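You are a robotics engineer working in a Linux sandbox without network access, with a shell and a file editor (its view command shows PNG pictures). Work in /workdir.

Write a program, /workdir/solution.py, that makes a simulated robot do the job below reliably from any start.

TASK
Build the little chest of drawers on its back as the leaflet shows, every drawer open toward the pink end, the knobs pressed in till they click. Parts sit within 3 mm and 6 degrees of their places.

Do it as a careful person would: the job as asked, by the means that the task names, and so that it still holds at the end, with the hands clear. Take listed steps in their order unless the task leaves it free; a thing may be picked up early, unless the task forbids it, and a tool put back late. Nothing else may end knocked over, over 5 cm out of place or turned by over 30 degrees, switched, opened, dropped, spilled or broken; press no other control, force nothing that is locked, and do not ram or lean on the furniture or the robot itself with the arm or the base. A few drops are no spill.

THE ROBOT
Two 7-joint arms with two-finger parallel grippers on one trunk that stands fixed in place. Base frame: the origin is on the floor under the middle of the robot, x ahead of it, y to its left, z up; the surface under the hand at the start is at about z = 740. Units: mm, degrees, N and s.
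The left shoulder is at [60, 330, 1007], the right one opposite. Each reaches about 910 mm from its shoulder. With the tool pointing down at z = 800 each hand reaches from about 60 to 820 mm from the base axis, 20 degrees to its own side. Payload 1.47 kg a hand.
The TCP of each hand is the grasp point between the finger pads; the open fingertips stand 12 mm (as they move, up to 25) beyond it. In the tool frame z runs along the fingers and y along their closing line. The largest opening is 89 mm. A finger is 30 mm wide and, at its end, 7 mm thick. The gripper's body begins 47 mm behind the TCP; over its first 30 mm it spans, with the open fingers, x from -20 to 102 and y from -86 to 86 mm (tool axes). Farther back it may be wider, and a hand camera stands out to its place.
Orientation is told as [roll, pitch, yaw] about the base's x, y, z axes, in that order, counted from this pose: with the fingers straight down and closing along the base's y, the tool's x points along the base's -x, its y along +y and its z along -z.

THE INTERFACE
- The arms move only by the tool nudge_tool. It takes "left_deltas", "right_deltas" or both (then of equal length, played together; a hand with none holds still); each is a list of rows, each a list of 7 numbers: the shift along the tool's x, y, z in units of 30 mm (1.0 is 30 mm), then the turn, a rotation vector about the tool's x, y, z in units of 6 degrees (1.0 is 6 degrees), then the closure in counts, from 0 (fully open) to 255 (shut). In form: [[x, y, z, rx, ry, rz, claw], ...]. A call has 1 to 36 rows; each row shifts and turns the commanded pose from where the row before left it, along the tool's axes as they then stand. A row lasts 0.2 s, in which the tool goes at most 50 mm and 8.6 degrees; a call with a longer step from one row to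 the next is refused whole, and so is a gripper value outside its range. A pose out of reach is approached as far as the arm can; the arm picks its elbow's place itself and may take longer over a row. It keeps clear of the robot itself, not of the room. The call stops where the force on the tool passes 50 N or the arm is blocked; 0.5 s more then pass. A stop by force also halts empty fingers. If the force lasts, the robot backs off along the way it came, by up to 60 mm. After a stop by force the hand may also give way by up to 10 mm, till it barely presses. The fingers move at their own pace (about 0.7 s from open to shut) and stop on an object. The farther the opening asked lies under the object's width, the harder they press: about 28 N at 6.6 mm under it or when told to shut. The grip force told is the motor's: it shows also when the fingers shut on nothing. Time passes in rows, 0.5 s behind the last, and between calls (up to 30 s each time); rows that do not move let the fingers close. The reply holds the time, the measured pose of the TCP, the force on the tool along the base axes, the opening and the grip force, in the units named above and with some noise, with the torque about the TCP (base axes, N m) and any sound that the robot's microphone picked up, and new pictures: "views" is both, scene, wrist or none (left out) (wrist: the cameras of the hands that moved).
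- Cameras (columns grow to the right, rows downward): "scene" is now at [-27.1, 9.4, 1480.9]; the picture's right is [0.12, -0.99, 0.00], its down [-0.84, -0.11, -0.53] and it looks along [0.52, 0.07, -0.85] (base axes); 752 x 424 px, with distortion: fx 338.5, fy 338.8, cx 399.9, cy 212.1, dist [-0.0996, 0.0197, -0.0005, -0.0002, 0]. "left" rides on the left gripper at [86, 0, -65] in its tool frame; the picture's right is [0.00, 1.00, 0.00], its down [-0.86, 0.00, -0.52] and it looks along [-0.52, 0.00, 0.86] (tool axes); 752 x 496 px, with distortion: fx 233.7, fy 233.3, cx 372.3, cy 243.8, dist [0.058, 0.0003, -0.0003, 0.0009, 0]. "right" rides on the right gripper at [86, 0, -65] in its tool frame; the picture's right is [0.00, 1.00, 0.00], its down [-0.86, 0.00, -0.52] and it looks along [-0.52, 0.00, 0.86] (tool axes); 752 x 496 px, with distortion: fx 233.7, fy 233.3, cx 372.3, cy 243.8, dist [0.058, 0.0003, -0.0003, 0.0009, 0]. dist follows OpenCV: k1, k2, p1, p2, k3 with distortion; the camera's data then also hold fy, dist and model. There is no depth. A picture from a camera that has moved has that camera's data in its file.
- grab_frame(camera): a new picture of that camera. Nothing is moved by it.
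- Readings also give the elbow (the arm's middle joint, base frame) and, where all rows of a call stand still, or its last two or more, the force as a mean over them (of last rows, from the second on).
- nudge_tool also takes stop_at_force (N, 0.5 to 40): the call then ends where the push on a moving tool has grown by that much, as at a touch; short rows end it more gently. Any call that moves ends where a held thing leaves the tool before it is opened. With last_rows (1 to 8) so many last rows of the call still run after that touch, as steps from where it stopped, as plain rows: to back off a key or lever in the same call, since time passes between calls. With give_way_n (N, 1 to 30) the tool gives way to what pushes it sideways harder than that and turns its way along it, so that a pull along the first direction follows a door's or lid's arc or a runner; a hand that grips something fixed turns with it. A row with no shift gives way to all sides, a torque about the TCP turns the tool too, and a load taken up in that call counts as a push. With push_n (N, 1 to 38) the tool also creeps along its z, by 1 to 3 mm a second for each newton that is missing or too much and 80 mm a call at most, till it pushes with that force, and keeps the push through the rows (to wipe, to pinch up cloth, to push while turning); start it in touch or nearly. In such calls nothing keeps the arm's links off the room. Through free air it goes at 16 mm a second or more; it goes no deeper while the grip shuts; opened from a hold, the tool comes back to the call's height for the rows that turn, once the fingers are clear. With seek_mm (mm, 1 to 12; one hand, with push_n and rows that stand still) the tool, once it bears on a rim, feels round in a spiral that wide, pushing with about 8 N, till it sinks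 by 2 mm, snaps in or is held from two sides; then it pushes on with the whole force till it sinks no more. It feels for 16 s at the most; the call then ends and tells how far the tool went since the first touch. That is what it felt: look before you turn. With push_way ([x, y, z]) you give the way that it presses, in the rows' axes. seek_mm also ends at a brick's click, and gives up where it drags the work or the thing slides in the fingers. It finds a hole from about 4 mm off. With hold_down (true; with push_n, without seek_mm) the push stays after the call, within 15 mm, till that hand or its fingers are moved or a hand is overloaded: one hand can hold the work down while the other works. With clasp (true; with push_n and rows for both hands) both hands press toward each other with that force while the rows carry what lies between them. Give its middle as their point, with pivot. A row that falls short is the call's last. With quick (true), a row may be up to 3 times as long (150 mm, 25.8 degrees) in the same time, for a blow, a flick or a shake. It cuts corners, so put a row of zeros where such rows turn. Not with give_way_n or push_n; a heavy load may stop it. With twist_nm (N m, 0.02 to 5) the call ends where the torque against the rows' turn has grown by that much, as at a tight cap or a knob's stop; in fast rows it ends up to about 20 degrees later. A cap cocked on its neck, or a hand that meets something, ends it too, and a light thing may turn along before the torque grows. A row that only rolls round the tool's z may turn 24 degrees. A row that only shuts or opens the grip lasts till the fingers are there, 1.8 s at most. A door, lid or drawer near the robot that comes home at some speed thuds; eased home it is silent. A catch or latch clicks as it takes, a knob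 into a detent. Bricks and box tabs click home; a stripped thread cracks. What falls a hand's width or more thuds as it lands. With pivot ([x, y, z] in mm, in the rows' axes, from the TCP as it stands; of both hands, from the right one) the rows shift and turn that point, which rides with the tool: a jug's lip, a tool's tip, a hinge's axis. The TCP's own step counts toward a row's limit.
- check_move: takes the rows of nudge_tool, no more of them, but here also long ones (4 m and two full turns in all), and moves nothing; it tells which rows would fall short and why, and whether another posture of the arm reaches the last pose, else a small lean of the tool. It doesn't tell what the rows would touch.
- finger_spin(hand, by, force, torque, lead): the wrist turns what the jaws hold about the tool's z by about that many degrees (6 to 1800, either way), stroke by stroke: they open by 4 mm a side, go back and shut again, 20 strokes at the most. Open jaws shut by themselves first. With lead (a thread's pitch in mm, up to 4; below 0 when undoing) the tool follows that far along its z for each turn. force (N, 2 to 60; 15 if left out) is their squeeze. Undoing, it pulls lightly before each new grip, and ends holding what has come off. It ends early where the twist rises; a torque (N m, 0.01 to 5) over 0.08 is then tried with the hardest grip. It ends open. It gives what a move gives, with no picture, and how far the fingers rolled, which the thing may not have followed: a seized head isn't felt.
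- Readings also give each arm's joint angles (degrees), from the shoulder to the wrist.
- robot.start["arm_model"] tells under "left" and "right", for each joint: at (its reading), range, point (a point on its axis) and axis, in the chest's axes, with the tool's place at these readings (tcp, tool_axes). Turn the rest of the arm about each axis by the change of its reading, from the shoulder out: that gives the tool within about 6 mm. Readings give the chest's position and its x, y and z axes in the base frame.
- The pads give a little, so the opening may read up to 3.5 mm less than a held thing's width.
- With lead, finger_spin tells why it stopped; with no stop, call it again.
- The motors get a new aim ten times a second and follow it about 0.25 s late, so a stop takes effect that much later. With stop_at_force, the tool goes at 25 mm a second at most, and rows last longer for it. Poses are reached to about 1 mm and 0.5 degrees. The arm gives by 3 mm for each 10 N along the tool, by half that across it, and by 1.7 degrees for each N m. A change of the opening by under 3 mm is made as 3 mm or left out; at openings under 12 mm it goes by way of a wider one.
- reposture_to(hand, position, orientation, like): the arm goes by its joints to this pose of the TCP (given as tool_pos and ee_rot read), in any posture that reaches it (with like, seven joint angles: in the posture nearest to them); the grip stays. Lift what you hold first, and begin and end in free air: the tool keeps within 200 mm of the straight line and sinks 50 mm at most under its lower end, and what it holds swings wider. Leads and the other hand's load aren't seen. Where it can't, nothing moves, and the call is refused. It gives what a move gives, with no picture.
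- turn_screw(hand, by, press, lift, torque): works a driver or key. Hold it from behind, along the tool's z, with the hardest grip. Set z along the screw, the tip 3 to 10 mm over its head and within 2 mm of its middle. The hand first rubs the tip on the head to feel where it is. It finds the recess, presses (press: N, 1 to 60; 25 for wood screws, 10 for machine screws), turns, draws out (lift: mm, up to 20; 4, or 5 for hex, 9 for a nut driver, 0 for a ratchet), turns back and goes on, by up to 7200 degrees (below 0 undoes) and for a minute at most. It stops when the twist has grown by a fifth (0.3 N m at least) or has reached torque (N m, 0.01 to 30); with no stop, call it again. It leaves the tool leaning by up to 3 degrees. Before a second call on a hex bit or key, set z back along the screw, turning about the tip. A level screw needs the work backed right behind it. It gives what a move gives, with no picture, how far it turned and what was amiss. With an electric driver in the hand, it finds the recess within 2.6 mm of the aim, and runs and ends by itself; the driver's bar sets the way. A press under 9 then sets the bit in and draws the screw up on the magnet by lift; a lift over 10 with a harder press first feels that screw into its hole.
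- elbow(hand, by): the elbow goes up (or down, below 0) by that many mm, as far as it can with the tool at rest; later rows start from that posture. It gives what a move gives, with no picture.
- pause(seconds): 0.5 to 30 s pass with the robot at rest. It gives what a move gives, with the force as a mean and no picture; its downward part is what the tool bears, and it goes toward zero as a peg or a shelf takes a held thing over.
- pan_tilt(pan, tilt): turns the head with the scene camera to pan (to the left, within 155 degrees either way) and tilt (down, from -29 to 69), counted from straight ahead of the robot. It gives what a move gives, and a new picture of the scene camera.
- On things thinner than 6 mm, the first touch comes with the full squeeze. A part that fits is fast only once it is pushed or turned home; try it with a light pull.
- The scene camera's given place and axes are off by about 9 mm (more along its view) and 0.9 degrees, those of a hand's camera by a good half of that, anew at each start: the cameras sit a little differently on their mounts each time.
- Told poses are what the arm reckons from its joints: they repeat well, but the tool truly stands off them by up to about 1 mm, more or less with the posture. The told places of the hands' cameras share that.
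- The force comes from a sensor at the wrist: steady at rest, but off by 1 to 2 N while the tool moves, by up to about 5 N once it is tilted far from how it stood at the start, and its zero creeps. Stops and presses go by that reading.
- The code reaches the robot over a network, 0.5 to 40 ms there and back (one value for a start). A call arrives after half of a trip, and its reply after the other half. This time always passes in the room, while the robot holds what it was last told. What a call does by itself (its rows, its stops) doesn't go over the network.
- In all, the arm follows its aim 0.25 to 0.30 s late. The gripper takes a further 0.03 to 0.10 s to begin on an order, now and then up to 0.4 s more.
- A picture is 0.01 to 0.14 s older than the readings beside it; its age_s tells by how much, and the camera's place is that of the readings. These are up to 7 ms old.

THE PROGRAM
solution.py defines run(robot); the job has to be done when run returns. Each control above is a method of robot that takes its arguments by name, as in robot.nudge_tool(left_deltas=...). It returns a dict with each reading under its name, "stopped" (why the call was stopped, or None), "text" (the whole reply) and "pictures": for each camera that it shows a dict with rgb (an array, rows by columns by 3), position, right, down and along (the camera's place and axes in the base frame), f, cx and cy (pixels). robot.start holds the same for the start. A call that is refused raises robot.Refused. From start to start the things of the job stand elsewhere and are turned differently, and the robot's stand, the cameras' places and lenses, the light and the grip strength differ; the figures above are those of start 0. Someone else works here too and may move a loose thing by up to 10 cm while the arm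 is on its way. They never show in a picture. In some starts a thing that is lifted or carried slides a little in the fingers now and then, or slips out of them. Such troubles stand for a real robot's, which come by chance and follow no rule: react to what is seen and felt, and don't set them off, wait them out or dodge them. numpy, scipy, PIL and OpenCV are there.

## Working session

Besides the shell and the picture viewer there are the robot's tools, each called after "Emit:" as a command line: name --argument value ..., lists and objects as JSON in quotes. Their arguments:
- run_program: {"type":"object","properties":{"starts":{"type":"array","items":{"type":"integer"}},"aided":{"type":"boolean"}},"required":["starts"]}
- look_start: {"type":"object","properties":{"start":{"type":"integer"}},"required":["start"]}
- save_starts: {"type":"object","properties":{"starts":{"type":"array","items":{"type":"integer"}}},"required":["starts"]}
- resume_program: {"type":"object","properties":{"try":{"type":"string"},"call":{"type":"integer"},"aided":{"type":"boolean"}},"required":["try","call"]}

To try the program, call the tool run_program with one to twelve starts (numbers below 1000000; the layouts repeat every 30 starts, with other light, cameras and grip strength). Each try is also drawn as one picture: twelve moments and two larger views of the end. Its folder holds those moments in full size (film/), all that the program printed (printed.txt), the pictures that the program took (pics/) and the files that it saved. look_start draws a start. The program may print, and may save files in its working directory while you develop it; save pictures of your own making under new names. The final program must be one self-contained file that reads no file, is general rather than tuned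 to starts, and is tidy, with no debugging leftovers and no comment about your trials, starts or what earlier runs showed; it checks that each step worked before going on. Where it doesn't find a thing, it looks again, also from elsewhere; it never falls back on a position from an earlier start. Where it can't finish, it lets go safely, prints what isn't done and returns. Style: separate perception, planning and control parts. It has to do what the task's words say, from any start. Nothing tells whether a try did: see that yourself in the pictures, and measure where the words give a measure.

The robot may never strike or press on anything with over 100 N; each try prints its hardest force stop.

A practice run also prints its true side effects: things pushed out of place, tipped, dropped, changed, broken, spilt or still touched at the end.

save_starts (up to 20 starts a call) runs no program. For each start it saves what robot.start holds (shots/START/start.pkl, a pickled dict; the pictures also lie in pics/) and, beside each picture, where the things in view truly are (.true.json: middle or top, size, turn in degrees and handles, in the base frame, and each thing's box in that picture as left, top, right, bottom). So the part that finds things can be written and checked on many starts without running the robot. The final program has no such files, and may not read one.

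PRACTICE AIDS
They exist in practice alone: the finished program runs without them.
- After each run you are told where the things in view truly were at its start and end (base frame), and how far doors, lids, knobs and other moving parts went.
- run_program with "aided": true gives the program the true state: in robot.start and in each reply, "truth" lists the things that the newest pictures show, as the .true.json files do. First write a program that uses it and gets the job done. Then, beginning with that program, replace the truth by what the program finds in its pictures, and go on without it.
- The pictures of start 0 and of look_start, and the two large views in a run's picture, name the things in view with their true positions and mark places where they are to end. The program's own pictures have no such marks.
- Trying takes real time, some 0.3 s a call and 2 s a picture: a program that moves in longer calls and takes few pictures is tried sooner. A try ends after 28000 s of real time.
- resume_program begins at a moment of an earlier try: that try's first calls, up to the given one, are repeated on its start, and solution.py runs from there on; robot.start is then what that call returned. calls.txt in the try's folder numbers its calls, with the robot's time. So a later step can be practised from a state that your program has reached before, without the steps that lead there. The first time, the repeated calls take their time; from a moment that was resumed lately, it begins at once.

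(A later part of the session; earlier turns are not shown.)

```bash
cd /workdir && cat src/20_models.py src/30_pictures.py
```

```text
# ======================================================================================
# Models: the parts of the kit, the gripper and the arm
# ======================================================================================

TABLE = 740.0            # height of the work surface
DEPTH = 60.0             # height of the sleeve, the dividers and the drawers
FLOOR = 3.0              # thickness of the back's floor
RACK_FLOOR = 6.0         # the dividers stand this far over the table in their rack
COLUMN, ROW = 29.5, 43.0  # the cells' middles lie at +-COLUMN, and at 0 and +-ROW
ROWS = {"pink": -ROW, "white": 0.0, "teal": ROW}    # drawers open toward -y, the pink end
HOLE = 2.5               # radius of a drawer's hole

# A knob as (height, radius) pairs, from the head's top to the peg's tip; the head's middle is at 0.
KNOB_PROFILE = np.array([(4.5, 6.0), (3.5, 7.0), (-4.5, 7.0), (-6.3, 3.2), (-9.5, 3.2), (-9.5, 5.3), (-11.5, 5.3),
                         (-11.5, 2.1), (-16.7, 2.1), (-17.5, 1.4)])
KNOB_RADIUS, KNOB_TOP, KNOB_COLLAR, KNOB_TIP = 7.0, 4.5, 11.5, 17.5


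def loop(a, b, z):
    corners = [(a, b, z), (-a, b, z), (-a, -b, z), (a, -b, z)]
    return list(zip(corners, corners[1:] + corners[:1]))


def posts(a, b, z0, z1):
    return [((i * a, j * b, z0), (i * a, j * b, z1)) for i in (1, -1) for j in (1, -1)]


def wire_box(a, b, z0, z1):
    return loop(a, b, z0) + loop(a, b, z1) + posts(a, b, z0, z1)


def walls(a, b, inner_a, inner_b, z0, z1):
    return Boxes.spanning((inner_a, a, -b, b, z0, z1), (-a, -inner_a, -b, b, z0, z1),
                          (-a, a, inner_b, b, z0, z1), (-a, a, -b, -inner_b, z0, z1))


class Shape:
    """A part's solid, as boxes, and its straight edges, as points with their directions."""

    def __init__(self, boxes, lines, spacing=3.0):
        self.boxes = boxes
        self.skin = boxes.surface(12.0)
        self.points, self.tangents = np.zeros((0, 3)), np.zeros((0, 3))
        for start, end in np.array(lines, float).reshape(-1, 2, 3):
            length, way = np.linalg.norm(end - start), unit(end - start)
            count = max(1, int((length - 3) / spacing))
            steps = 1.5 + (np.arange(count) + 0.5) / count * (length - 3)
            self.points = np.vstack([self.points, start + steps[:, None] * way])
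            self.tangents = np.vstack([self.tangents, np.tile(way, (count, 1))])


def back_shape():
    boxes = walls(65.9, 71.5, 63.1, 68.7, 0, 16) + Boxes.spanning((-65.9, 65.9, -71.5, 71.5, 0, FLOOR))
    return Shape(boxes, wire_box(65.9, 71.5, 0, 16) + loop(63.1, 68.7, 16) + loop(63.1, 68.7, FLOOR))


def sleeve_shape():
    """A blue wall, lined with panels; the gaps between the panels are the grooves."""
    boxes, lines = walls(62.45, 68, 59.45, 65, 0, DEPTH), wire_box(62.45, 68, 0, DEPTH)
    for side in (1, -1):
        panels = [(side * 59.45, side * 57.6, a, b) for a, b in ((-65, -23.6), (-19.4, 19.4), (23.6, 65))]
        panels += [(a, b, side * 65, side * 63.15) for a, b in ((-57.6, -2.1), (2.1, 57.6))]
        for x0, x1, y0, y1 in panels:
            boxes += Boxes.spanning((x0, x1, y0, y1, 0, DEPTH))
            lengthwise = abs(y1 - y0) > abs(x1 - x0)
            outer, inner = (((x0, y0), (x0, y1)), ((x1, y0), (x1, y1))) if lengthwise else \
                (((x0, y0), (x1, y0)), ((x0, y1), (x1, y1)))
            lines += [[(*p, z) for p in ends] for ends, z in ((outer, DEPTH), (inner, DEPTH), (inner, 0))]
            lines += [((*p, 0), (*p, DEPTH)) for p in inner if min(abs(p[0]), abs(p[1])) < 30]
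    return Shape(boxes, lines)


def divider_shape(length, slots, slot_span):
    """A board along x with slots at the given places, each over the given heights."""
    half, (z0, z1) = length / 2, slot_span
    cuts = [-half] + [s + d for s in slots for d in (-2.1, 2.1)] + [half]
    open_z, shut_z = (DEPTH, 0) if z1 == DEPTH else (0, DEPTH)
    boxes = Boxes.spanning((-half, half, -1.5, 1.5, shut_z, z0 + z1 - open_z))
    lines = posts(half, 1.5, 0, DEPTH) + [((-half, y, shut_z), (half, y, shut_z)) for y in (-1.5, 1.5)]
    lines += [((x, -1.5, z), (x, 1.5, z)) for x in (-half, half) for z in (0, DEPTH)] * 4
    for a, b in zip(cuts[::2], cuts[1::2]):
        boxes += Boxes.spanning((a, b, -1.5, 1.5, z0, z1))
        lines += [((a, y, open_z), (b, y, open_z)) for y in (-1.5, 1.5)]
    lines += [((x, y, z0 + 3), (x, y, z1 - 3)) for x in cuts[1:-1] for y in (-1.5, 1.5)]
    return Shape(boxes, lines)


def drawer_shape():
    """A box that stands on its rear end, with its knob hole on top and its open side toward -y."""
    wall, front = 2.0, 4.0
    a, b = 27.0, 19.0
    boxes = Boxes.spanning((-a, a, -b, b, DEPTH - front, DEPTH), (-a, a, -b, b, 0, wall), (-a, a, b - wall, b, 0, DEPTH),
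                           (-a, wall - a, -b, b, 0, DEPTH), (a - wall, a, -b, b, 0, DEPTH))
    mouth = [(a - wall, -b, wall), (a - wall, -b, DEPTH - front), (wall - a, -b, DEPTH - front), (wall - a, -b, wall)]
    return Shape(boxes, wire_box(a, b, 0, DEPTH) + list(zip(mouth, mouth[1:] + mouth[:1])), 2.0)


SHAPES = {
    "back": back_shape(),
    "sleeve": sleeve_shape(),
    "long divider": divider_shape(129, (-ROW / 2, ROW / 2), (DEPTH / 2, DEPTH)),
    "cross divider": divider_shape(118, (0,), (0, DEPTH / 2)),
    "drawer": drawer_shape(),
    "knob": Shape(Boxes.spanning((-7, 7, -7, 7, -4.5, 4.5), (-5, 5, -5, 5, -11.5, -4.5), (-2, 2, -2, 2, -17.5, -11.5)),
                  []),
}

WIDEST = 89.0


def fingertip(opening):
    """How far the fingertips stand beyond the TCP."""
    return float(np.interp(opening, (0, 14, 19, 33, 47, 68, 89), (24.2, 25, 25, 24.5, 23, 18.9, 12)))


def finger_boxes(opening):
    """The pads, their brackets and their links, in the tool's axes."""
    tip, inner = fingertip(opening), opening / 2
    spans = [(-15, 15, inner, inner + 7, tip - 45, tip), (-8.5, 8.5, inner + 7, inner + 13, tip - 45, tip - 7),
             (-15, 15, inner, inner + 18, tip - 62, tip - 42), (-9, 9, inner, 56 + 0.34 * opening, -95, tip - 62)]
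    return Boxes.spanning(*[(x0, x1, s * y0, s * y1, z0, z1) for x0, x1, y0, y1, z0, z1 in spans for s in (1, -1)])


PALM = Boxes.spanning((-23, 23, -50, 50, -80, -47), (-38, 38, -52, 52, -175, -80), (-57, -30, -17, 17, -127, -73))
CAMERA_BODY = Boxes.spanning((70, 104, -18, 18, -100, -58), (35, 75, -6, 6, -125, -85))

# Balls that cover the arm: (joint that carries it, x, y and z from the shoulder with all joints at zero, radius)
ARM_BALLS = np.array([(2, 0, 0, 130, 66), (3, 10, 0, 220, 62), (3, 52, 25, 293, 62), (4, 52, -25, 293, 62),
                      (4, 10, 0, 365, 55), (5, -25, 0, 440, 48), (5, -25, 0, 510, 52), (5, -25, 20, 575, 52),
                      (5, -25, 30, 635, 48), (6, -25, -20, 635, 50), (6, -101, 0, 635, 52), (6, -101, 0, 690, 44)], float)


class Arm:
    """Kinematics of a seven-joint arm with a spherical shoulder and an offset wrist."""

    def __init__(self, model, chest):
        self.limits = np.array(model["range"], float)
        link, points, axes = np.eye(4), [], []
        for at, point, axis in zip(model["at"], np.array(model["point"]), unit(model["axis"])):
            points.append(apply(link, point))
            axes.append(link[:3, :3] @ axis)
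            link = link @ pose(point) @ turn(*(-at * axis)) @ pose(-point)
        self.shoulder = apply(chest, points[0])
        self.signs = np.sign([axis[2 - k % 2] for k, axis in enumerate(axes)])
        self.points = (np.array(points) - points[0]) * (1, 0, 1)
        self.tool = pose((apply(link, model["tcp"]) - points[0]) * (1, 0, 1), np.diag([-1.0, -1.0, 1.0]))

    @staticmethod
    def _turns(axis, angles):
        return Rotation.from_euler(axis, np.reshape(angles, (-1, 1)), degrees=True).as_matrix()

    def links(self, joints):
        """For rows of joint angles: how each of the seven links is moved, indexed [link, row]."""
        angles = np.atleast_2d(joints) * self.signs
        link, result = np.tile(pose(self.shoulder), (len(angles), 1, 1)), []
        for k, point in enumerate(self.points):
            step = np.tile(np.eye(4), (len(angles), 1, 1))
            step[:, :3, :3] = self._turns("zy"[k % 2], angles[:, k])
            step[:, :3, 3] = point - step[:, :3, :3] @ point
            link = link @ step
            result.append(link)
        return np.array(result)

    def body(self, joints):
        """For rows of joint angles: the tool's poses and the middles of the arm's balls."""
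        links = self.links(joints)
        carriers = links[ARM_BALLS[:, 0].astype(int) - 1]
        balls = np.einsum("bnij,bj->nbi", carriers[:, :, :3, :3], ARM_BALLS[:, 1:4])
        return links[6] @ self.tool, balls + carriers[:, :, :3, 3].transpose(1, 0, 2)

    def postures(self, tool, margin=8.0):
        """All joint angles that reach the pose, taken along the last joint's range."""
        last = np.arange(-170.0, 170.1, 1.0)
        hand = tool[:3, :3] @ self.tool[:3, :3].T @ self._turns("z", -last)
        elbow, forearm = self.points[3], self.points[5] - self.points[3]
        wrist = tool[:3, 3] - self.shoulder - hand @ (self.tool[:3, 3] - self.points[5])
        cosine = ((wrist ** 2).sum(1) - elbow @ elbow - forearm @ forearm) / (
            2 * np.linalg.norm(elbow) * np.linalg.norm(forearm))
        bend = np.degrees(np.arccos(np.clip(cosine, -1, 1)) + math.atan2(elbow[0], elbow[2])
                          - math.atan2(forearm[0], forearm[2]))
        bent = self._turns("y", bend)
        line, shaft = unit(elbow + bent @ forearm), bent[:, :, 2]
        lean = (line * shaft).sum(1, keepdims=True)
        aside = unit(shaft - lean * line)
        aim, hinge = unit(wrist), hand[:, :, 1]
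        share = (aim * hinge).sum(1, keepdims=True)
        across = unit(hinge - share * aim)
        swing = -lean * share / np.sqrt(np.maximum((1 - lean ** 2) * (1 - share ** 2), 1e-12))
        usable = (np.abs(cosine) < 0.96) & (np.abs(swing[:, 0]) < 1)
        found = []
        for side, flip in itertools.product((1, -1), (1, -1)):
            out = swing * across + side * np.sqrt(np.maximum(1 - swing ** 2, 0)) * np.cross(aim, across)
            upper = np.stack([aim, out, np.cross(aim, out)], 2) @ np.stack([line, aside, np.cross(line, aside)], 1)
            rest = (upper @ bent).transpose(0, 2, 1) @ hand
            angles = np.degrees([np.arctan2(flip * upper[:, 1, 2], flip * upper[:, 0, 2]),
                                 flip * np.arccos(np.clip(upper[:, 2, 2], -1, 1)),
                                 np.arctan2(flip * upper[:, 2, 1], -flip * upper[:, 2, 0]), np.radians(bend),
                                 np.arctan2(-rest[:, 0, 1], rest[:, 1, 1]),
                                 np.arctan2(-rest[:, 2, 0], rest[:, 2, 2]), np.radians(last)]).T
            found.append(angles[usable] * self.signs)
        found = np.concatenate(found)
        return found[((found > self.limits[:, 0] + margin) & (found < self.limits[:, 1] - margin)).all(1)]

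# ======================================================================================
# Perception: pictures, and fitting the edges of a model to them
# ======================================================================================


def sample(image, pixels):
    """The image's values at fractional pixels."""
    flat = np.ascontiguousarray(pixels, np.float32).reshape(-1, 2)
    padded = np.zeros((-(-len(flat) // 1024) * 1024 or 1024, 2), np.float32)
    padded[:len(flat)] = flat
    values = cv2.remap(image, padded.reshape(-1, 1024, 2), None, cv2.INTER_LINEAR, borderMode=cv2.BORDER_REPLICATE)
    return values.reshape(len(padded), -1)[:len(flat)].reshape(pixels.shape[:-1] + image.shape[2:])


class Camera:
    """What has been learnt about how a camera truly sits on its mount."""

    def __init__(self):
        self.correction = np.eye(4)


class Picture:
    """A picture with its camera's pose; `tool` and `screens` are the hand and what it hides."""

    def __init__(self, data, camera, tool=None, screens=None):
        self.rgb = np.asarray(data["rgb"])
        self.camera, self.tool, self.screens = camera, tool, screens or Boxes()
        left, _, right = np.linalg.svd(np.array([data["right"], data["down"], data["along"]], float).T)
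        self.told = pose(data["position"], left @ right)
        self.focal = np.array([data["f"], data.get("fy", data["f"])], float)
        self.centre = np.array([data["cx"], data["cy"]], float)
        self.dist = np.array(data.get("dist", np.zeros(5)), float)
        self.smooth = cv2.GaussianBlur(self.rgb.astype(np.float32), (0, 0), 0.6)
        self._tensor = None

    @property
    def frame(self):
        return self.told @ self.camera.correction

    @property
    def eye(self):
        return self.frame[:3, 3]

    def project(self, points, frame=None):
        frame = self.frame if frame is None else frame
        local = (np.asarray(points, float) - frame[:3, 3]) @ frame[:3, :3]
        depth = np.maximum(local[..., 2], 1e-3)
        x, y = np.clip(local[..., 0] / depth, -2.5, 2.5), np.clip(local[..., 1] / depth, -2.5, 2.5)
        k1, k2, p1, p2, k3 = self.dist
        r2 = x * x + y * y
        radial = 1 + r2 * (k1 + r2 * (k2 + r2 * k3))
        bent = np.stack([x * radial + 2 * p1 * x * y + p2 * (r2 + 2 * x * x),
                         y * radial + p1 * (r2 + 2 * y * y) + 2 * p2 * x * y], -1)
        return bent * self.focal + self.centre

    def rays(self, pixels):
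        matrix = np.array([[self.focal[0], 0, self.centre[0]], [0, self.focal[1], self.centre[1]], [0, 0, 1]])
        criteria = (cv2.TERM_CRITERIA_COUNT, 25, 0)
        flat = cv2.undistortPointsIter(np.asarray(pixels, float).reshape(-1, 1, 2), matrix, self.dist, None, None,
                                       criteria).reshape(-1, 2)
        return unit(np.c_[flat, np.ones(len(flat))] @ self.frame[:3, :3].T)

    def on_level(self, pixels, height):
        """Where the rays through these pixels meet a level plane."""
        rays = self.rays(pixels)
        return self.eye + rays * ((height - self.eye[2]) / np.minimum(rays[:, 2], -1e-3))[:, None]

    def inside(self, pixels, margin=4):
        height, width = self.rgb.shape[:2]
        return ((pixels > margin) & (pixels < np.array([width, height]) - 1 - margin)).all(-1)

    def shows(self, points, screens=None):
        """Whether each point is in the picture and hidden neither by the hand nor by the screens."""
        ahead = (points - self.eye) @ self.frame[:3, 2] > 10
        seen = ahead & self.inside(self.project(points))
        for boxes in (self.screens, screens):
            if boxes is not None and seen.any():
                seen[seen] = ~boxes.hide(self.eye, points[seen])
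        return seen

    def edge_strength(self, pixels, normals):
        """How plainly an edge across each normal shows at the pixels, from 0 to 1."""
        if self._tensor is None:
            gx, gy = (cv2.Sobel(self.smooth, cv2.CV_32F, dx, 1 - dx, scale=1 / 8) for dx in (1, 0))
            self._tensor = np.dstack([(gx * gx).sum(2), (gx * gy).sum(2), (gy * gy).sum(2)])
        xx, xy, yy = np.moveaxis(sample(self._tensor, pixels), -1, 0)
        nx, ny = normals[..., 0], normals[..., 1]
        across = np.maximum(xx * nx * nx + 2 * xy * nx * ny + yy * ny * ny, 0)
        strength = np.maximum(np.sqrt(across) - np.sqrt(np.maximum(xx + yy - across, 0)), 0)
        return strength / (strength + 8)


class Outline:
    """The edge points of a shape that one picture shows, and where they were found in it."""

    def __init__(self, picture, shape, frame, screens=None):
        self.picture = picture
        points, tangents = shape.points, shape.tangents
        blocks = shape.boxes.grown(-0.2).moved(frame)
        seen = picture.shows(apply(frame, points), blocks + screens if screens else blocks)
        points, tangents = points[seen], tangents[seen]
        along = picture.project(apply(frame, points + tangents)) - picture.project(apply(frame, points))
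        scale = picture.focal[0] / np.linalg.norm(apply(frame, points) - picture.eye, axis=1)
        clear = np.linalg.norm(along, axis=1) > 0.25 * scale
        self.points, self.along = points[clear], unit(along[clear])
        self.normals = self.along[:, ::-1] * (1, -1)
        self.found = self.weights = np.zeros(len(self.points))

    def strength(self, frames):
        """The summed edge strength for each of many poses."""
        points = self.points @ frames[:, :3, :3].transpose(0, 2, 1) + frames[:, None, :3, 3]
        return self.picture.edge_strength(self.picture.project(points), self.normals).sum(1)

    def match(self, frame, reach):
        """Looks for the edges within `reach` pixels across the model's edges."""
        if not len(self.points):
            return self
        pixels = self.picture.project(apply(frame, self.points))
        steps = np.arange(-reach - 1, reach + 1.01, 0.5)
        grid = (pixels[:, None, None] + steps[:, None, None] * self.normals[:, None, None]
                + np.array([-1.5, -0.5, 0.5, 1.5])[:, None] * self.along[:, None, None])
        profile = sample(self.picture.smooth, grid).mean(2)
        slope = np.linalg.norm(profile[:, 2:] - profile[:, :-2], axis=2)
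        middle = slope[:, 1:-1]
        peaks = (middle >= slope[:, :-2]) & (middle >= slope[:, 2:])
        merit = peaks * np.sqrt(middle) * np.exp(-0.5 * (steps[2:-2] / (0.7 * reach)) ** 2)
        rows, best = np.arange(len(pixels)), merit.argmax(1)
        before, top, after = (slope[rows, best + k] for k in range(3))
        offset = steps[best + 2] + 0.25 * np.clip((after - before) / np.maximum(2 * top - before - after, 1e-6), -1, 1)
        self.found = (pixels * self.normals).sum(1) + offset
        self.weights = peaks[rows, best] * np.clip((top - 2.5) / 8, 0, 1)
        return self

    def errors(self, frame, camera_frame=None):
        """How many pixels each model edge lies off the edge found."""
        return (self.picture.project(apply(frame, self.points), camera_frame) * self.normals).sum(1) - self.found


def minimise(errors, weights, spread, start=None, rounds=4, tolerance=0.5):
    """Robust least squares on pixel errors; `spread` is how far each unknown may be from zero."""
    spread = np.asarray(spread, float)
    values = np.zeros(len(spread)) if start is None else np.array(start, float)
    free = np.flatnonzero(spread > 0)
    base = errors(values)
    slopes = np.stack([(errors(values + 0.01 * np.eye(len(values))[k]) - base) / 0.01 for k in free], 1)
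    step = np.zeros(len(free))
    for _ in range(rounds):
        trust = weights / (1 + ((base + slopes @ step) / tolerance) ** 2)
        normal = slopes.T @ (slopes * trust[:, None]) + np.diag(spread[free] ** -2.0)
        step = -np.linalg.solve(normal, slopes.T @ (trust * base) + values[free] / spread[free] ** 2)
    values[free] += step
    return values


def search_pose(pictures, shape, frame, ranges, screens=None):
    """The pose with the plainest edges among offsets in the shape's axes; ranges: {axis: (half span, step)}."""
    outlines = [Outline(p, shape, frame, screens) for p in pictures]
    ticks = [np.arange(-ranges[k][0], ranges[k][0] + 1e-6, ranges[k][1]) if k in ranges else [0.0] for k in range(6)]
    offsets = np.array(list(itertools.product(*ticks)))
    frames = np.tile(np.eye(4), (len(offsets), 1, 1))
    frames[:, :3, :3] = Rotation.from_rotvec(offsets[:, 3:], degrees=True).as_matrix()
    frames[:, :3, 3] = offsets[:, :3]
    frames = frame @ frames
    batches = np.array_split(frames, len(frames) // 500 + 1)
    merit = sum(np.concatenate([o.strength(b) for b in batches]) for o in outlines if len(o.points))
    return frames[np.argmax(merit)] if np.ndim(merit) else frame


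def fit_pose(pictures, shape, frame, spread, screens=None, reaches=(2.5, 1.5, 1.5), prior=None):
    """Refines a pose on the edges. Gives it with the share of the visible edges that agree."""
    prior = frame if prior is None else prior
    offset = inverse(prior) @ frame
    values = np.r_[offset[:3, 3], rotation_vector(offset)]
    for reach in reaches:
        outlines = [Outline(p, shape, frame, screens).match(frame, reach) for p in pictures]
        weights = np.concatenate([o.weights for o in outlines])
        if len(weights) < 12:
            return frame, 0.0

        def errors(v, outlines=outlines):
            return np.concatenate([o.errors(prior @ twist(v)) for o in outlines])

        values = minimise(errors, weights, spread, values)
        frame = prior @ twist(values)
    return frame, float(np.mean((np.abs(errors(values)) < 0.8) & (weights > 0.15)))
```

```bash
cd /workdir && cat dev/base.py dev/vt.py dev/xlib.py dev/m3.py; cat /tmp/tab.py | head -40; ls shots/0 shots/0/pics start0 start0/pics
```

```text
import glob,sys,pickle,json,time,os
os.chdir('/workdir')
for _f in sorted(glob.glob('src/*.py')): exec(compile(open(_f).read(),_f,'exec'))
sys.path.insert(0,'dev'); import vt
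np.set_printoptions(suppress=True,precision=2,linewidth=170)
def overlay(p,items,k=2,box=None,gamma=1):
    im=cv2.resize(p.rgb,None,fx=k,fy=k,interpolation=cv2.INTER_CUBIC)
    if gamma!=1: im=(255*(im/255.)**gamma).astype(np.uint8)
    for it in items:
        if isinstance(it,np.ndarray): uv=p.project(it);col=(255,255,0)
        else: o=Outline(p,*it);uv=p.project(apply(it[1],o.points));col=(255,0,0)
        for u in uv: cv2.circle(im,(int(round((u[0]+.5)*k-.5)),int(round((u[1]+.5)*k-.5))),1 if k>2 else 0,col,-1)
    if box: im=im[box[1]*k:box[3]*k,box[0]*k:box[2]*k]
    return im
def box_edges(B,sp=2):
    out=[]
    for F,h in zip(B.frames,B.halves):
        for a,b in np.array(wire_box(h[0],h[1],-h[2],h[2])):
            out.append(apply(F,np.linspace(a,b,int(np.linalg.norm(a-b)/sp)+2)))
    return np.concatenate(out)
def grid(ims,n):
    h=max(i.shape[0] for i in ims);w=max(i.shape[1] for i in ims)
    ims=[np.pad(i,((0,h-i.shape[0]),(0,w-i.shape[1]),(0,0))) for i in ims]
    ims=ims+[ims[0]*0]*(-len(ims)%n)
    return np.vstack([np.hstack(ims[i:i+n]) for i in range(0,len(ims),n)])
import numpy as np, cv2, json, pickle
def load(path):
    c=json.load(open(path+'.json')); c={k:(np.array(v) if isinstance(v,list) else v) for k,v in c.items()}
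    c['rgb']=cv2.imread(path+'.png')[:,:,::-1].copy(); return c
def proj(c,P):
    R=np.array([c['right'],c['down'],c['along']]); Q=(np.asarray(P,float)-c['position'])@R.T
    x=Q[...,0]/Q[...,2];y=Q[...,1]/Q[...,2];k1,k2,p1,p2,k3=c['dist'];r2=x*x+y*y;g=1+k1*r2+k2*r2*r2+k3*r2**3
    return np.stack([c['f']*(x*g+2*p1*x*y+p2*(r2+2*x*x))+c['cx'],c['fy']*(y*g+p1*(r2+2*y*y)+2*p2*x*y)+c['cy']],-1)
def rect(c,z,x0,x1,y0,y1,s):
    X,Y=np.meshgrid(np.arange(x1,x0,-s),np.arange(y1,y0,-s),indexing='ij')
    uv=proj(c,np.stack([X,Y,np.full(X.shape,z)],-1)).astype(np.float32)
    return cv2.remap(c['rgb'],uv[...,0],uv[...,1],cv2.INTER_CUBIC)
def save(n,im): cv2.imwrite(n,np.ascontiguousarray(im[:,:,::-1]))
import numpy as np, cv2, pickle, math, time
from scipy.spatial.transform import Rotation as Rot
R0=np.diag([-1.,1.,-1.])
def rpy(r,p,y): return Rot.from_euler('xyz',[r,p,y],degrees=True).as_matrix()@R0
class X:
    def __init__(s,robot):
        s.r=robot; s.last=robot.start; s.n=0; s.log=[]
    def pose(s,h):
        return np.array(s.last[h+'_tool_pos']), rpy(*s.last[h+'_ee_rot'])
    def rows(s,p0,R0_,p1,R1,claw,step=40,turn=8):
        rv=Rot.from_matrix(R0_.T@R1).as_rotvec()
        n=max(1,int(math.ceil(max(np.linalg.norm(p1-p0)/step,np.degrees(np.linalg.norm(rv))/turn))))
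        out=[];R=R0_
        for i in range(n):
            d=R.T@((p1-p0)/n)
            out.append([*(d/30),*(np.degrees(rv)/n/6),claw])
            R=R@Rot.from_rotvec(rv/n).as_matrix()
        return [[float(v) for v in r] for r in out]
    def go(s,h,p,R,claw=0,step=40,turn=8,**kw):
        p0,Ra=s.pose(h); rows=s.rows(p0,Ra,np.array(p,float),R,claw,step,turn)
        for i in range(0,len(rows),36):
            s.last=s.r.nudge_tool(**{h+'_deltas':rows[i:i+36]},**kw)
            if s.last['stopped']: break
        p2,R2=s.pose(h)
        print(h,'go',np.round(p,1),'err',np.round(p2-p,1),np.round(np.degrees(Rot.from_matrix(R2@R.T).as_rotvec()),1),'F',s.last[h+'_force'],'op',s.last[h+'_opening'],s.last['stopped'],s.last[h+'_joint angles'],'t',s.last['time_s'])
        return s.last
    def snap(s,cam,name=None):
        r=s.r.grab_frame(camera=cam)
        s.log.append((name,cam,{k:v for k,v in r.items()}))
        return r
    def save(s):
        pickle.dump(s.log,open('log.pkl','wb'))
src=open('dev/m2.py').read()
exec(src[:src.index('import time;')]); exec(src[src.index('def overlay'):src.index('it=[')])
def patch(p,c,z,r,s):
    g=np.arange(-r,r+1e-6,s);X,Y=np.meshgrid(g+c[0],g+c[1],indexing='ij');P=np.stack([X,Y,np.full(X.shape,z)],-1)
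    return sample(p.smooth,p.project(P)),P
def hole(p,c,z):
    if not p.shows(np.array([[c[0],c[1],z]]))[0]: return None
    im,P=patch(p,c,z,20,.5);g=im.sum(2)
    a=cv2.GaussianBlur(g,(0,0),2.5)
    ring=np.min([np.roll(a,(int(round(11*math.cos(t))),int(round(11*math.sin(t)))),(0,1)) for t in np.arange(12)*math.pi/6],0)
    sc=(a/ring)[12:-12,12:-12];i,j=np.unravel_index(sc.argmin(),sc.shape)
    if sc.min()>.6: return None
    c=P[i+12,j+12]
    for k in range(2):
        im,P=patch(p,c,z,5,.25);g=im.sum(2);r=np.linalg.norm(P-c,axis=2)
        bg=np.median(g[(r>4)&(r<5)]);w=np.clip((bg-g)/(bg-g.min())*1.5-.25,0,1)*(r<4.2)
        c=(P*w[...,None]).sum((0,1))/w.sum()
    return p.project(c),2*math.sqrt(w.sum()/16/math.pi)
pts=[(315,1,800),(421,21,800),(344,-109,800),(434,-92,800),(522,-158,800),(318,-200,800)]+[(598,-22-36*i,752) for i in range(4)]
obs=[]
for k,p in enumerate(pics):
    for j,c in enumerate(pts):
        h=hole(p,c,c[2])
        if h: obs.append((k,j,h[0]));print(k,j,h[0],round(h[1],2),end=' | ')
from scipy.optimize import least_squares
pts=np.array(pts,float)
def res(v):
    C=twist(v[:6]);Q=pts+v[6:].reshape(-1,3)
    return np.r_[np.concatenate([pics[k].project(Q[j],pics[k].told@C)-u for k,j,u in obs])/.3,v[:3]/6,v[3:6]/.6,(v[6:].reshape(-1,3)/np.array([[10,10,.2]]*6+[[10,10,5]]*4)).ravel()]
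r=least_squares(res,np.zeros(6+pts.size),loss='soft_l1');print();print(r.x[:6]);print(pts+r.x[6:].reshape(-1,3));print(r.fun[:2*len(obs)]*.3)
n=len(objs);vals=np.zeros(7+3*n);vals[:6]=r.x[:6]
def frames(v): return [objs[i][1]@twist([v[7+3*i],v[8+3*i],v[6],0,0,v[9+3*i]]) for i in range(n)]
for reach in (2,2,2,1.5,1.5):
    F=frames(vals);cam.correction=twist(vals[:6])
    O=[(i,Outline(p,objs[i][0],F[i],others(i)).match(F[i],reach)) for p in pics for i in range(n)]
    w=np.concatenate([o.weights for i,o in O])
    def err(v):
        F=frames(v);C=twist(v[:6]);return np.concatenate([o.errors(F[i],o.picture.told@C) for i,o in O])
    vals=minimise(err,w,[5]*3+[1]*3+[.1]+[5]*(3*n),vals,tolerance=reach/3)
    e=err(vals);print(reach,vals,np.median(np.abs(e[w>.5])),len(e))
cam.correction=twist(vals[:6]);F=frames(vals)
for p in pics:
    out=[]
    for i in (0,1):
        T,q=fit_pose([p],objs[i][0],F[i],[5,5,5,0,0,5],others(i));d=inverse(F[i])@T
        out.append(str(np.r_[T[:3,3]-F[i][:3,3],yaw_of(d),q]))
    print(p.eye,*out)
pickle.dump((cam.correction,F),open('/tmp/cal1.pkl','wb'))
import json,glob,pickle
for s in range(30):
    seen={}
    for c in ['scene','right','left']:
        for t in json.load(open(f'shots/{s}/pics/000_{c}.true.json'))['things']:
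            seen[(t['name'],tuple(t['centre']))]=t
    d=pickle.load(open(f'shots/{s}/start.pkl','rb'))
    print('==',s,d['left_tool_pos'],d['right_tool_pos'],d['head pan, tilt'],d['chest position'])
    by={}
    for (n,c),t in seen.items(): by.setdefault((n,tuple(t['size'])),[]).append((int(c[0]),int(c[1]),int(c[2]),int(t['yaw']),t['tilt']))
    for k,v in by.items(): print('  ',k,v)
shots/0:
pics
start.pkl

shots/0/pics:
000_left.json
000_left.png
000_left.true.json
000_right.json
000_right.png
000_right.true.json
000_scene.json
000_scene.png
000_scene.true.json

start0:
pics

start0/pics:
000_left.json
000_left.png
000_right.json
000_right.png
000_scene.json
000_scene.png
```

View /workdir/start0/pics/000_scene.png

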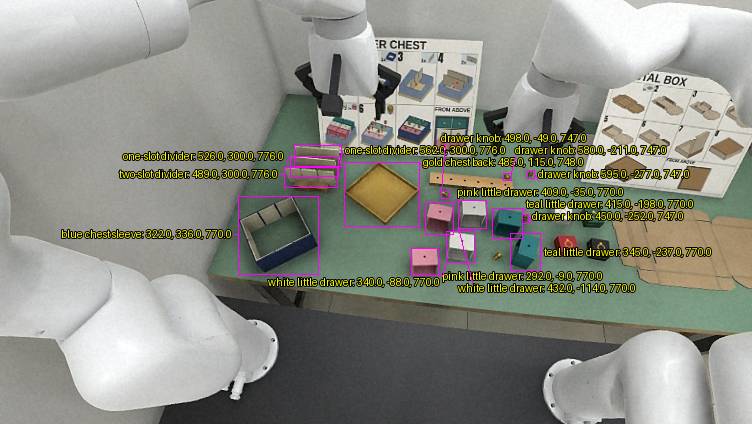

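```bash
cd /workdir && cat solution.py; cat dev/xkin.py; ls -R runs | head -120; ls v pics; python3 /tmp/tab.py | head -60
```

```text
import numpy as np, cv2, pickle, math, time
from scipy.spatial.transform import Rotation as Rot
R0=np.diag([-1.,1.,-1.])
def rpy(r,p,y): return Rot.from_euler('xyz',[r,p,y],degrees=True).as_matrix()@R0
class X:
    def __init__(s,robot):
        s.r=robot; s.last=robot.start; s.n=0; s.log=[]
    def pose(s,h):
        return np.array(s.last[h+'_tool_pos']), rpy(*s.last[h+'_ee_rot'])
    def rows(s,p0,R0_,p1,R1,claw,step=40,turn=8):
        rv=Rot.from_matrix(R0_.T@R1).as_rotvec()
        n=max(1,int(math.ceil(max(np.linalg.norm(p1-p0)/step,np.degrees(np.linalg.norm(rv))/turn))))
        out=[];R=R0_
        for i in range(n):
            d=R.T@((p1-p0)/n)
            out.append([*(d/30),*(np.degrees(rv)/n/6),claw])
            R=R@Rot.from_rotvec(rv/n).as_matrix()
        return [[float(v) for v in r] for r in out]
    def go(s,h,p,R,claw=0,step=40,turn=8,**kw):
        p0,Ra=s.pose(h); rows=s.rows(p0,Ra,np.array(p,float),R,claw,step,turn)
        for i in range(0,len(rows),36):
            s.last=s.r.nudge_tool(**{h+'_deltas':rows[i:i+36]},**kw)
            if s.last['stopped']: break
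        p2,R2=s.pose(h)
        print(h,'go',np.round(p,1),'err',np.round(p2-p,1),np.round(np.degrees(Rot.from_matrix(R2@R.T).as_rotvec()),1),'F',s.last[h+'_force'],'op',s.last[h+'_opening'],s.last['stopped'],s.last[h+'_joint angles'],'t',s.last['time_s'])
        return s.last
    def snap(s,cam,name=None):
        r=s.r.grab_frame(camera=cam)
        s.log.append((name,cam,{k:v for k,v in r.items()}))
        return r
    def save(s):
        pickle.dump(s.log,open('log.pkl','wb'))
def rotm(a,t):
    x,y,z=a;c=math.cos(t);s=math.sin(t);C=1-c
    return np.array([[c+x*x*C,x*y*C-z*s,x*z*C+y*s],[y*x*C+z*s,c+y*y*C,y*z*C-x*s],[z*x*C-y*s,z*y*C+x*s,c+z*z*C]])
class Kin:
    def __init__(s,m,chest):
        s.at=np.array(m['at']);s.rng=np.array(m['range']);s.pt=np.array(m['point'])+chest
        s.ax=np.array(m['axis']);s.ax/=np.linalg.norm(s.ax,axis=1)[:,None]
        s.tcp=np.array(m['tcp'])+chest;s.R=np.array(m['tool_axes']).T
    def fk(s,q):
        R=np.eye(3);t=np.zeros(3);P=[];A=[]
        for i in range(7):
            P.append(R@s.pt[i]+t);A.append(R@s.ax[i])
            Q=rotm(s.ax[i],math.radians(q[i]-s.at[i]))
            t=R@(s.pt[i]-Q@s.pt[i])+t;R=R@Q
        return R@s.tcp+t,R@s.R,np.array(P),np.array(A)
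    def ik(s,p,R,q0,j3=0):
        q=np.array(q0,float);q[2]=j3
        for it in range(100):
            t,Rt,P,A=s.fk(q)
            e=np.r_[p-t,200*Rot.from_matrix(R@Rt.T).as_rotvec()]
            if np.linalg.norm(e)<0.05: return q
            J=np.vstack([np.cross(A,t-P).T,200*A.T]);J[:,2]=0
            d=np.degrees(J.T@np.linalg.solve(J@J.T+np.eye(6)*50,e));d*=min(1,20/np.abs(d).max())
            q+=d
        return None
def eul(R): return [float(v) for v in Rot.from_matrix(R@R0).as_euler('xyz',degrees=True)]
def rep(x,h,p,R,j3=0,seed=None,v=True):
    k=x.k[h];p=np.array(p,float);sg=1 if h=='right' else -1
    best=None
    az=math.degrees(math.atan2(p[1]+330*sg,p[0]-60))*sg
    for j7 in (-120,0,120):
        q=k.ik(p,R,[az,10,j3,110,0,60,j7] if seed is None else seed,j3)
        if q is None: continue
        q=(q+180)%360-180
        if (q>k.rng[:,0]).all() and (q<k.rng[:,1]).all(): best=q;break
    if best is None: print('no ik',p); return
    t0=x.last['time_s']
    try: x.last=x.r.reposture_to(hand=h,position=[float(a) for a in p],orientation=eul(R),like=[float(a) for a in best])
    except x.r.Refused as e: print('refused',e); return
    p2,R2=x.pose(h)
    if v: print(h,'rep',p,'err',np.round(p2-p,1),np.round(np.degrees(Rot.from_matrix(R2@R.T).as_rotvec()),1),'dq',np.round(x.last[h+'_joint angles']-best,1),np.round(best),'dt',round(x.last['time_s']-t0,1),x.last['stopped'])
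def setup(robot):
    x=X(robot);x.k={h:Kin(robot.start['arm_model'][h],np.array(robot.start['chest position'])) for h in ('left','right')};return x
def nud(x,h,rows,**kw):
    x.last=x.r.nudge_tool(**{h+'_deltas':[[float(a) for a in r] for r in rows]},**kw);return x.last
def show(x,h,tag=''):
    l=x.last;print(tag,l[h+'_tool_pos'],l[h+'_ee_rot'],'F',l[h+'_force'],'op',l[h+'_opening'],l[h+'_finger_force'],'t',l['time_s'],l['stopped'])
def T(p,R):
    M=np.eye(4);M[:3,:3]=R;M[:3,3]=p;return M
def run(robot):
    x=setup(robot); rng=np.random.default_rng(0); rec=[]
    rep(x,'left',[430,156,900],rpy(0,0,90))
    p=np.array([430,156,900.]);R=rpy(0,0,90)
    for size,rs in ((1.5,0),(3,0),(8,0),(3,0.4),(3,1.5)):
        for i in range(14):
            d=np.r_[rng.normal(size=2)*.4,size*(-1)**i];r=np.r_[0,0,rs*rng.normal()]
            nud(x,'left',[[*(d/30),*(r/6),0],[0]*7])
            p=p+R@d;R=R@Rot.from_rotvec(np.radians(r)).as_matrix();p2,R2=x.pose('left')
            rec.append(np.r_[size,rs,d,r[2],R.T@(p2-p),np.degrees(Rot.from_matrix(R.T@R2).as_rotvec())])
    np.save('rec.npy',rec)
    rep(x,'left',[400,250,950],rpy(0,0,90))
    a=np.array([math.cos(math.radians(-151)),math.sin(math.radians(-151)),0]);up=np.array([0,0,1.])
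    head=np.array([558,18,747.])-6.5*a
    ph=math.radians(6);gx,gz=10,3.6
    tx=-a*math.cos(ph)-up*math.sin(ph);tz=a*math.sin(ph)-up*math.cos(ph)
    Rg=np.array([tx,np.cross(tz,tx),tz]).T;pg=head-Rg@[-gx,0,25-gz]
    rep(x,'right',pg+[0,0,150],Rg)
    x.go('right',pg+[0,0,30],Rg,claw=175);x.snap('right','k0')
    x.go('right',pg+[0,0,2],Rg,claw=175,step=10);x.snap('right','k1')
    x.go('right',pg,Rg,claw=175,step=2,stop_at_force=3)
    nud(x,'right',[[0,0,0,0,0,0,255]]);show(x,'right','closed');x.snap('right','k2')
    K=T(head,np.array([np.cross(up,-a)*-1,up,-a]).T)
    if np.linalg.det(K[:3,:3])<0: K[:3,0]*=-1
    G=np.linalg.inv(T(*x.pose('right')))@K;print(G.round(2))
    x.go('right',pg+[0,0,150],Rg,claw=255);x.snap('right','k3')
    az=math.radians(50);o=np.array([math.cos(az),math.sin(az),0])
    tz=o*math.cos(ph)-up*math.sin(ph);tx=up*math.cos(ph)+o*math.sin(ph)
    Rp=np.array([tx,np.cross(tz,tx),tz]).T
    pp=np.array([421,21,811.5])-Rp@[G[0,3],0,G[2,3]]
    rep(x,'right',pp+[0,0,90],Rp,seed=[40,20,0,140,0,-30,0])
    x.go('right',pp+[0,0,9],Rp,claw=255);nud(x,'right',[[0]*6+[255]]*2);x.snap('right','k4')
    rep(x,'left',[395,75,900],rpy(0,-45,-42),seed=[30,10,0,140,-90,40,-60])
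    x.snap('left','side')
    for i in range(2):
        x.go('right',pp+[0,0,-1],Rp,claw=255,step=1,stop_at_force=4);print(x.pose('right')[0]-pp,x.last['text'][-200:])
        x.snap('right','k5');x.snap('left','side')
    nud(x,'right',[[0]*6+[255]],push_n=12,seek_mm=3,push_way=[float(v) for v in Rp.T@-up]);show(x,'right','seek');print(x.pose('right')[0]-pp,x.last['text'])
    x.snap('right','k6');x.snap('left','side')
    nud(x,'right',[[0]*6+[190]]);x.snap('right','k7');x.snap('left','side')
    x.go('right',pp+[0,0,40],Rp,claw=190);x.snap('right','k8');x.snap('left','side')
    x.save()
def rotm(a,t):
    x,y,z=a;c=math.cos(t);s=math.sin(t);C=1-c
    return np.array([[c+x*x*C,x*y*C-z*s,x*z*C+y*s],[y*x*C+z*s,c+y*y*C,y*z*C-x*s],[z*x*C-y*s,z*y*C+x*s,c+z*z*C]])
class Kin:
    def __init__(s,m,chest):
        s.at=np.array(m['at']);s.rng=np.array(m['range']);s.pt=np.array(m['point'])+chest
        s.ax=np.array(m['axis']);s.ax/=np.linalg.norm(s.ax,axis=1)[:,None]
        s.tcp=np.array(m['tcp'])+chest;s.R=np.array(m['tool_axes']).T
    def fk(s,q):
        R=np.eye(3);t=np.zeros(3);P=[];A=[]
        for i in range(7):
            P.append(R@s.pt[i]+t);A.append(R@s.ax[i])
            Q=rotm(s.ax[i],math.radians(q[i]-s.at[i]))
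            t=R@(s.pt[i]-Q@s.pt[i])+t;R=R@Q
        return R@s.tcp+t,R@s.R,np.array(P),np.array(A)
    def ik(s,p,R,q0,j3=0):
        q=np.array(q0,float);q[2]=j3
        for it in range(100):
            t,Rt,P,A=s.fk(q)
            e=np.r_[p-t,200*Rot.from_matrix(R@Rt.T).as_rotvec()]
            if np.linalg.norm(e)<0.05: return q
            J=np.vstack([np.cross(A,t-P).T,200*A.T]);J[:,2]=0
            d=np.degrees(J.T@np.linalg.solve(J@J.T+np.eye(6)*50,e));d*=min(1,20/np.abs(d).max())
            q+=d
        return None
def eul(R): return [float(v) for v in Rot.from_matrix(R@R0).as_euler('xyz',degrees=True)]
def rep(x,h,p,R,j3=0,seed=None,v=True):
    k=x.k[h];p=np.array(p,float);sg=1 if h=='right' else -1
    best=None
    az=math.degrees(math.atan2(p[1]+330*sg,p[0]-60))*sg
    for j7 in (-120,0,120):
        q=k.ik(p,R,[az,10,j3,110,0,60,j7] if seed is None else seed,j3)
        if q is None: continue
        q=(q+180)%360-180
        if (q>k.rng[:,0]).all() and (q<k.rng[:,1]).all(): best=q;break
    if best is None: print('no ik',p); return
    t0=x.last['time_s']
    try: x.last=x.r.reposture_to(hand=h,position=[float(a) for a in p],orientation=eul(R),like=[float(a) for a in best])
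    except x.r.Refused as e: print('refused',e); return
    p2,R2=x.pose(h)
    if v: print(h,'rep',p,'err',np.round(p2-p,1),np.round(np.degrees(Rot.from_matrix(R2@R.T).as_rotvec()),1),'dq',np.round(x.last[h+'_joint angles']-best,1),np.round(best),'dt',round(x.last['time_s']-t0,1),x.last['stopped'])
def setup(robot):
    x=X(robot);x.k={h:Kin(robot.start['arm_model'][h],np.array(robot.start['chest position'])) for h in ('left','right')};return x
def nud(x,h,rows,**kw):
    x.last=x.r.nudge_tool(**{h+'_deltas':[[float(a) for a in r] for r in rows]},**kw);return x.last
def show(x,h,tag=''):
    l=x.last;print(tag,l[h+'_tool_pos'],l[h+'_ee_rot'],'F',l[h+'_force'],'op',l[h+'_opening'],l[h+'_finger_force'],'t',l['time_s'],l['stopped'])
runs:
002_start1
004_start1
005_start1
006_start1

runs/002_start1:
pics

runs/002_start1/pics:
000_left.json
000_left.png
000_right.json
000_right.png
000_scene.json
000_scene.png

runs/004_start1:
calls.txt
film
film.png
log.pkl
pics
printed.txt
solution.py

runs/004_start1/film:
00_0s.png
01_5s.png
02_5s.png
03_11s.png
04_18s.png
05_18s.png
06_24s.png
07_24s.png
08_31s.png
09_31s.png
10_31s.png
11_31s.png

runs/004_start1/pics:
000_left.json
000_left.png
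000_right.json
000_right.png
000_scene.json
000_scene.png
003_left.json
003_left.png
006_left.json
006_left.png
008_left.json
008_left.png
010_left.json
010_left.png
012_left.json
012_left.png
015_left.json
015_left.png
017_left.json
017_left.png
020_left.json
020_left.png
022_left.json
022_left.png
025_left.json
025_left.png
027_left.json
027_left.png
031_right.json
031_right.png
034_right.json
034_right.png
038_right.json
038_right.png
040_scene.json
040_scene.png

runs/005_start1:
calls.txt
film
film.png
log.pkl
pics
printed.txt
solution.py

runs/005_start1/film:
00_0s.png
01_10s.png
02_21s.png
03_31s.png
04_43s.png
05_58s.png
06_78s.png
07_97s.png
08_108s.png
09_121s.png
10_139s.png
11_144s.png

runs/005_start1/pics:
000_left.json
000_left.png
000_right.json
000_right.png
000_scene.json
000_scene.png
004_left.json
004_left.png
044_left.json
044_left.png
053_left.json
053_left.png
055_left.json
055_left.png
058_left.json
058_left.png
060_left.json
060_left.png
pics:

v:
a.png
b.png
c.png
m0.png
m1.png
== 0 [438.0, 148.0, 1062.2] [432.7, -164.7, 1005.6] [7.2, 58.2] [-0.0, 0.1, 1006.9]
   ('gold chest back', (132.0, 143.0, 16.0)) [(485, 115, 748, 147, 0)]
   ('blue chest sleeve', (125.0, 136.0, 60.0)) [(322, 336, 770, -142, 0)]
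   ('two-slot divider', (129.0, 3.0, 60.0)) [(489, 300, 776, -90, 0)]
   ('one-slot divider', (118.0, 3.0, 60.0)) [(526, 300, 776, -90, 2), (562, 300, 776, -90, 2)]
   ('pink little drawer', (54.0, 38.0, 60.0)) [(292, -9, 770, -82, 0), (409, -35, 770, -97, 0)]
   ('white little drawer', (54.0, 38.0, 60.0)) [(340, -88, 770, -92, 0), (432, -114, 770, -87, 0)]
   ('teal little drawer', (54.0, 38.0, 60.0)) [(345, -237, 770, 164, 0), (415, -198, 770, -96, 0)]
   ('drawer knob', (14.0, 14.0, 22.0)) [(450, -252, 747, 172, 90), (580, -211, 747, 40, 90), (498, -49, 747, -121, 90), (595, -277, 747, 161, 90), (481, -97, 747, 3, 90)]
== 1 [383.6, 258.3, 1073.6] [449.8, -108.1, 993.9] [7.5, 56.3] [-0.1, 0.0, 1007.0]
   ('gold chest back', (132.0, 143.0, 16.0)) [(430, 156, 748, -86, 0)]
   ('blue chest sleeve', (125.0, 136.0, 60.0)) [(401, 349, 770, 172, 0)]
   ('two-slot divider', (129.0, 3.0, 60.0)) [(539, 300, 776, -90, 0)]
   ('one-slot divider', (118.0, 3.0, 60.0)) [(576, 300, 776, -90, 2), (612, 300, 776, -90, 2)]
   ('pink little drawer', (54.0, 38.0, 60.0)) [(315, 1, 770, -156, 0), (421, 21, 770, -106, 0)]
   ('white little drawer', (54.0, 38.0, 60.0)) [(344, -109, 770, -88, 0), (434, -92, 770, 135, 0)]
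   ('teal little drawer', (54.0, 38.0, 60.0)) [(318, -200, 770, 155, 0), (522, -158, 770, -90, 0)]
   ('drawer knob', (14.0, 14.0, 22.0)) [(561, -85, 747, 39, 90), (502, -215, 747, -73, 90), (638, 33, 747, -69, 90), (649, -244, 747, -175, 90), (635, 119, 747, 162, 90)]
== 2 [468.0, 257.2, 1014.5] [533.8, -219.8, 980.2] [12.9, 51.8] [-0.1, 0.1, 1006.9]
   ('gold chest back', (132.0, 143.0, 16.0)) [(548, 158, 748, 17, 0)]
   ('blue chest sleeve', (125.0, 136.0, 60.0)) [(506, 391, 770, -142, 0)]
   ('two-slot divider', (129.0, 3.0, 60.0)) [(639, 350, 776, -90, 0)]
   ('one-slot divider', (118.0, 3.0, 60.0)) [(676, 350, 776, -90, 2), (712, 350, 776, -90, 2)]
   ('pink little drawer', (54.0, 38.0, 60.0)) [(411, 109, 770, -63, 0), (567, 11, 770, 57, 0)]
   ('white little drawer', (54.0, 38.0, 60.0)) [(412, -2, 770, -179, 0), (524, -84, 770, 49, 0)]
   ('teal little drawer', (54.0, 38.0, 60.0)) [(476, -208, 770, 96, 0), (576, -165, 770, -73, 0)]
   ('drawer knob', (14.0, 14.0, 22.0)) [(613, -76, 747, 45, 90), (765, -149, 747, -47, 90), (725, -63, 747, 20, 90), (795, -195, 747, 70, 90), (715, -216, 747, -120, 90)]
== 3 [395.3, 240.3, 1052.8] [477.5, -117.3, 981.0] [12.2, 57.2] [0.1, 0.0, 1006.9]
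   ('gold chest back', (132.0, 143.0, 16.0)) [(508, 102, 748, -98, 0)]
   ('blue chest sleeve', (125.0, 136.0, 60.0)) [(393, 272, 770, 80, 0)]
   ('two-slot divider', (129.0, 3.0, 60.0)) [(539, 300, 776, -90, 0)]
   ('one-slot divider', (118.0, 3.0, 60.0)) [(576, 300, 776, -90, 2), (612, 300, 776, -90, 2)]
   ('pink little drawer', (54.0, 38.0, 60.0)) [(363, -14, 770, -88, 0), (464, -27, 770, -66, 0)]
   ('white little drawer', (54.0, 38.0, 60.0)) [(391, -89, 770, 5, 0), (476, -132, 770, -76, 0)]
   ('teal little drawer', (54.0, 38.0, 60.0)) [(303, -146, 770, -103, 0), (410, -168, 770, -91, 0)]
   ('drawer knob', (14.0, 14.0, 22.0)) [(709, -242, 747, -48, 90), (552, -19, 747, -88, 90), (552, 204, 747, -10, 90), (463, -237, 747, -28, 90), (649, 28, 747, -68, 90)]
== 4 [382.1, 261.4, 1057.9] [490.7, -116.4, 979.7] [12.1, 53.5] [0.1, 0.1, 1006.8]
   ('gold chest back', (132.0, 143.0, 16.0)) [(512, 169, 748, 99, 0)]
   ('blue chest sleeve', (125.0, 136.0, 60.0)) [(428, 375, 770, -110, 0)]
   ('two-slot divider', (129.0, 3.0, 60.0)) [(589, 350, 776, -90, 0)]
   ('one-slot divider', (118.0, 3.0, 60.0)) [(626, 350, 776, -90, 2), (662, 350, 776, -90, 2)]
   ('pink little drawer', (54.0, 38.0, 60.0)) [(409, 2, 770, -100, 0), (520, -1, 770, -86, 0)]
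   ('white little drawer', (54.0, 38.0, 60.0)) [(435, -73, 770, -90, 0), (500, -92, 770, -92, 0)]
   ('teal little drawer', (54.0, 38.0, 60.0)) [(437, -179, 770, 31, 0), (550, -193, 770, 26, 0)]
   ('drawer knob', (14.0, 14.0, 22.0)) [(612, -68, 747, 156, 90), (645, 91, 747, -95, 90), (709, -151, 747, 41, 90), (723, -108, 747, 106, 90), (695, -57, 747, -107, 90)]
== 5 [437.3, 152.1, 1018.2] [457.9, -238.1, 1013.2] [2.5, 56.5] [-0.0, -0.2, 1007.1]
   ('gold chest back', (132.0, 143.0, 16.0)) [(520, 100, 748, -107, 0)]
   ('blue chest sleeve', (125.0, 136.0, 60.0)) [(408, 307, 770, -73, 0)]
   ('two-slot divider', (129.0, 3.0, 60.0)) [(539, 300, 776, -90, 0)]
   ('one-slot divider', (118.0, 3.0, 60.0)) [(576, 300, 776, -90, 2), (612, 300, 776, -90, 2)]
   ('pink little drawer', (54.0, 38.0, 60.0)) [(384, 11, 770, -122, 0), (473, -39, 770, 79, 0)]
   ('white little drawer', (54.0, 38.0, 60.0)) [(310, -64, 770, 173, 0), (433, -122, 770, -90, 0)]
   ('teal little drawer', (54.0, 38.0, 60.0)) [(429, -268, 770, 175, 0), (512, -181, 770, 119, 0)]
   ('drawer knob', (14.0, 14.0, 22.0)) [(531, -54, 747, 21, 90), (519, -262, 747, 19, 90), (636, -240, 747, 1, 90), (521, -120, 747, 50, 90), (661, -201, 747, 57, 90)]
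== 6 [439.3, 147.2, 1017.3] [435.3, -156.9, 1027.2] [15.2, 56.8] [-0.0, -0.1, 1007.0]
   ('gold chest back', (132.0, 143.0, 16.0)) [(495, 86, 748, -96, 0)]
   ('blue chest sleeve', (125.0, 136.0, 60.0)) [(378, 324, 770, 84, 0)]
   ('two-slot divider', (129.0, 3.0, 60.0)) [(539, 300, 776, -90, 0)]
   ('one-slot divider', (118.0, 3.0, 60.0)) [(576, 300, 776, -90, 2), (612, 300, 776, -90, 2)]
   ('pink little drawer', (54.0, 38.0, 60.0)) [(309, 19, 770, -95, 0), (456, -36, 770, -70, 0)]Traceback (most recent call last):
  File "/tmp/tab.py", line 11, in <module>
    for k,v in by.items(): print('  ',k,v)
                           ~~~~~^^^^^^^^^^
BrokenPipeError: [Errno 32] Broken pipe
```

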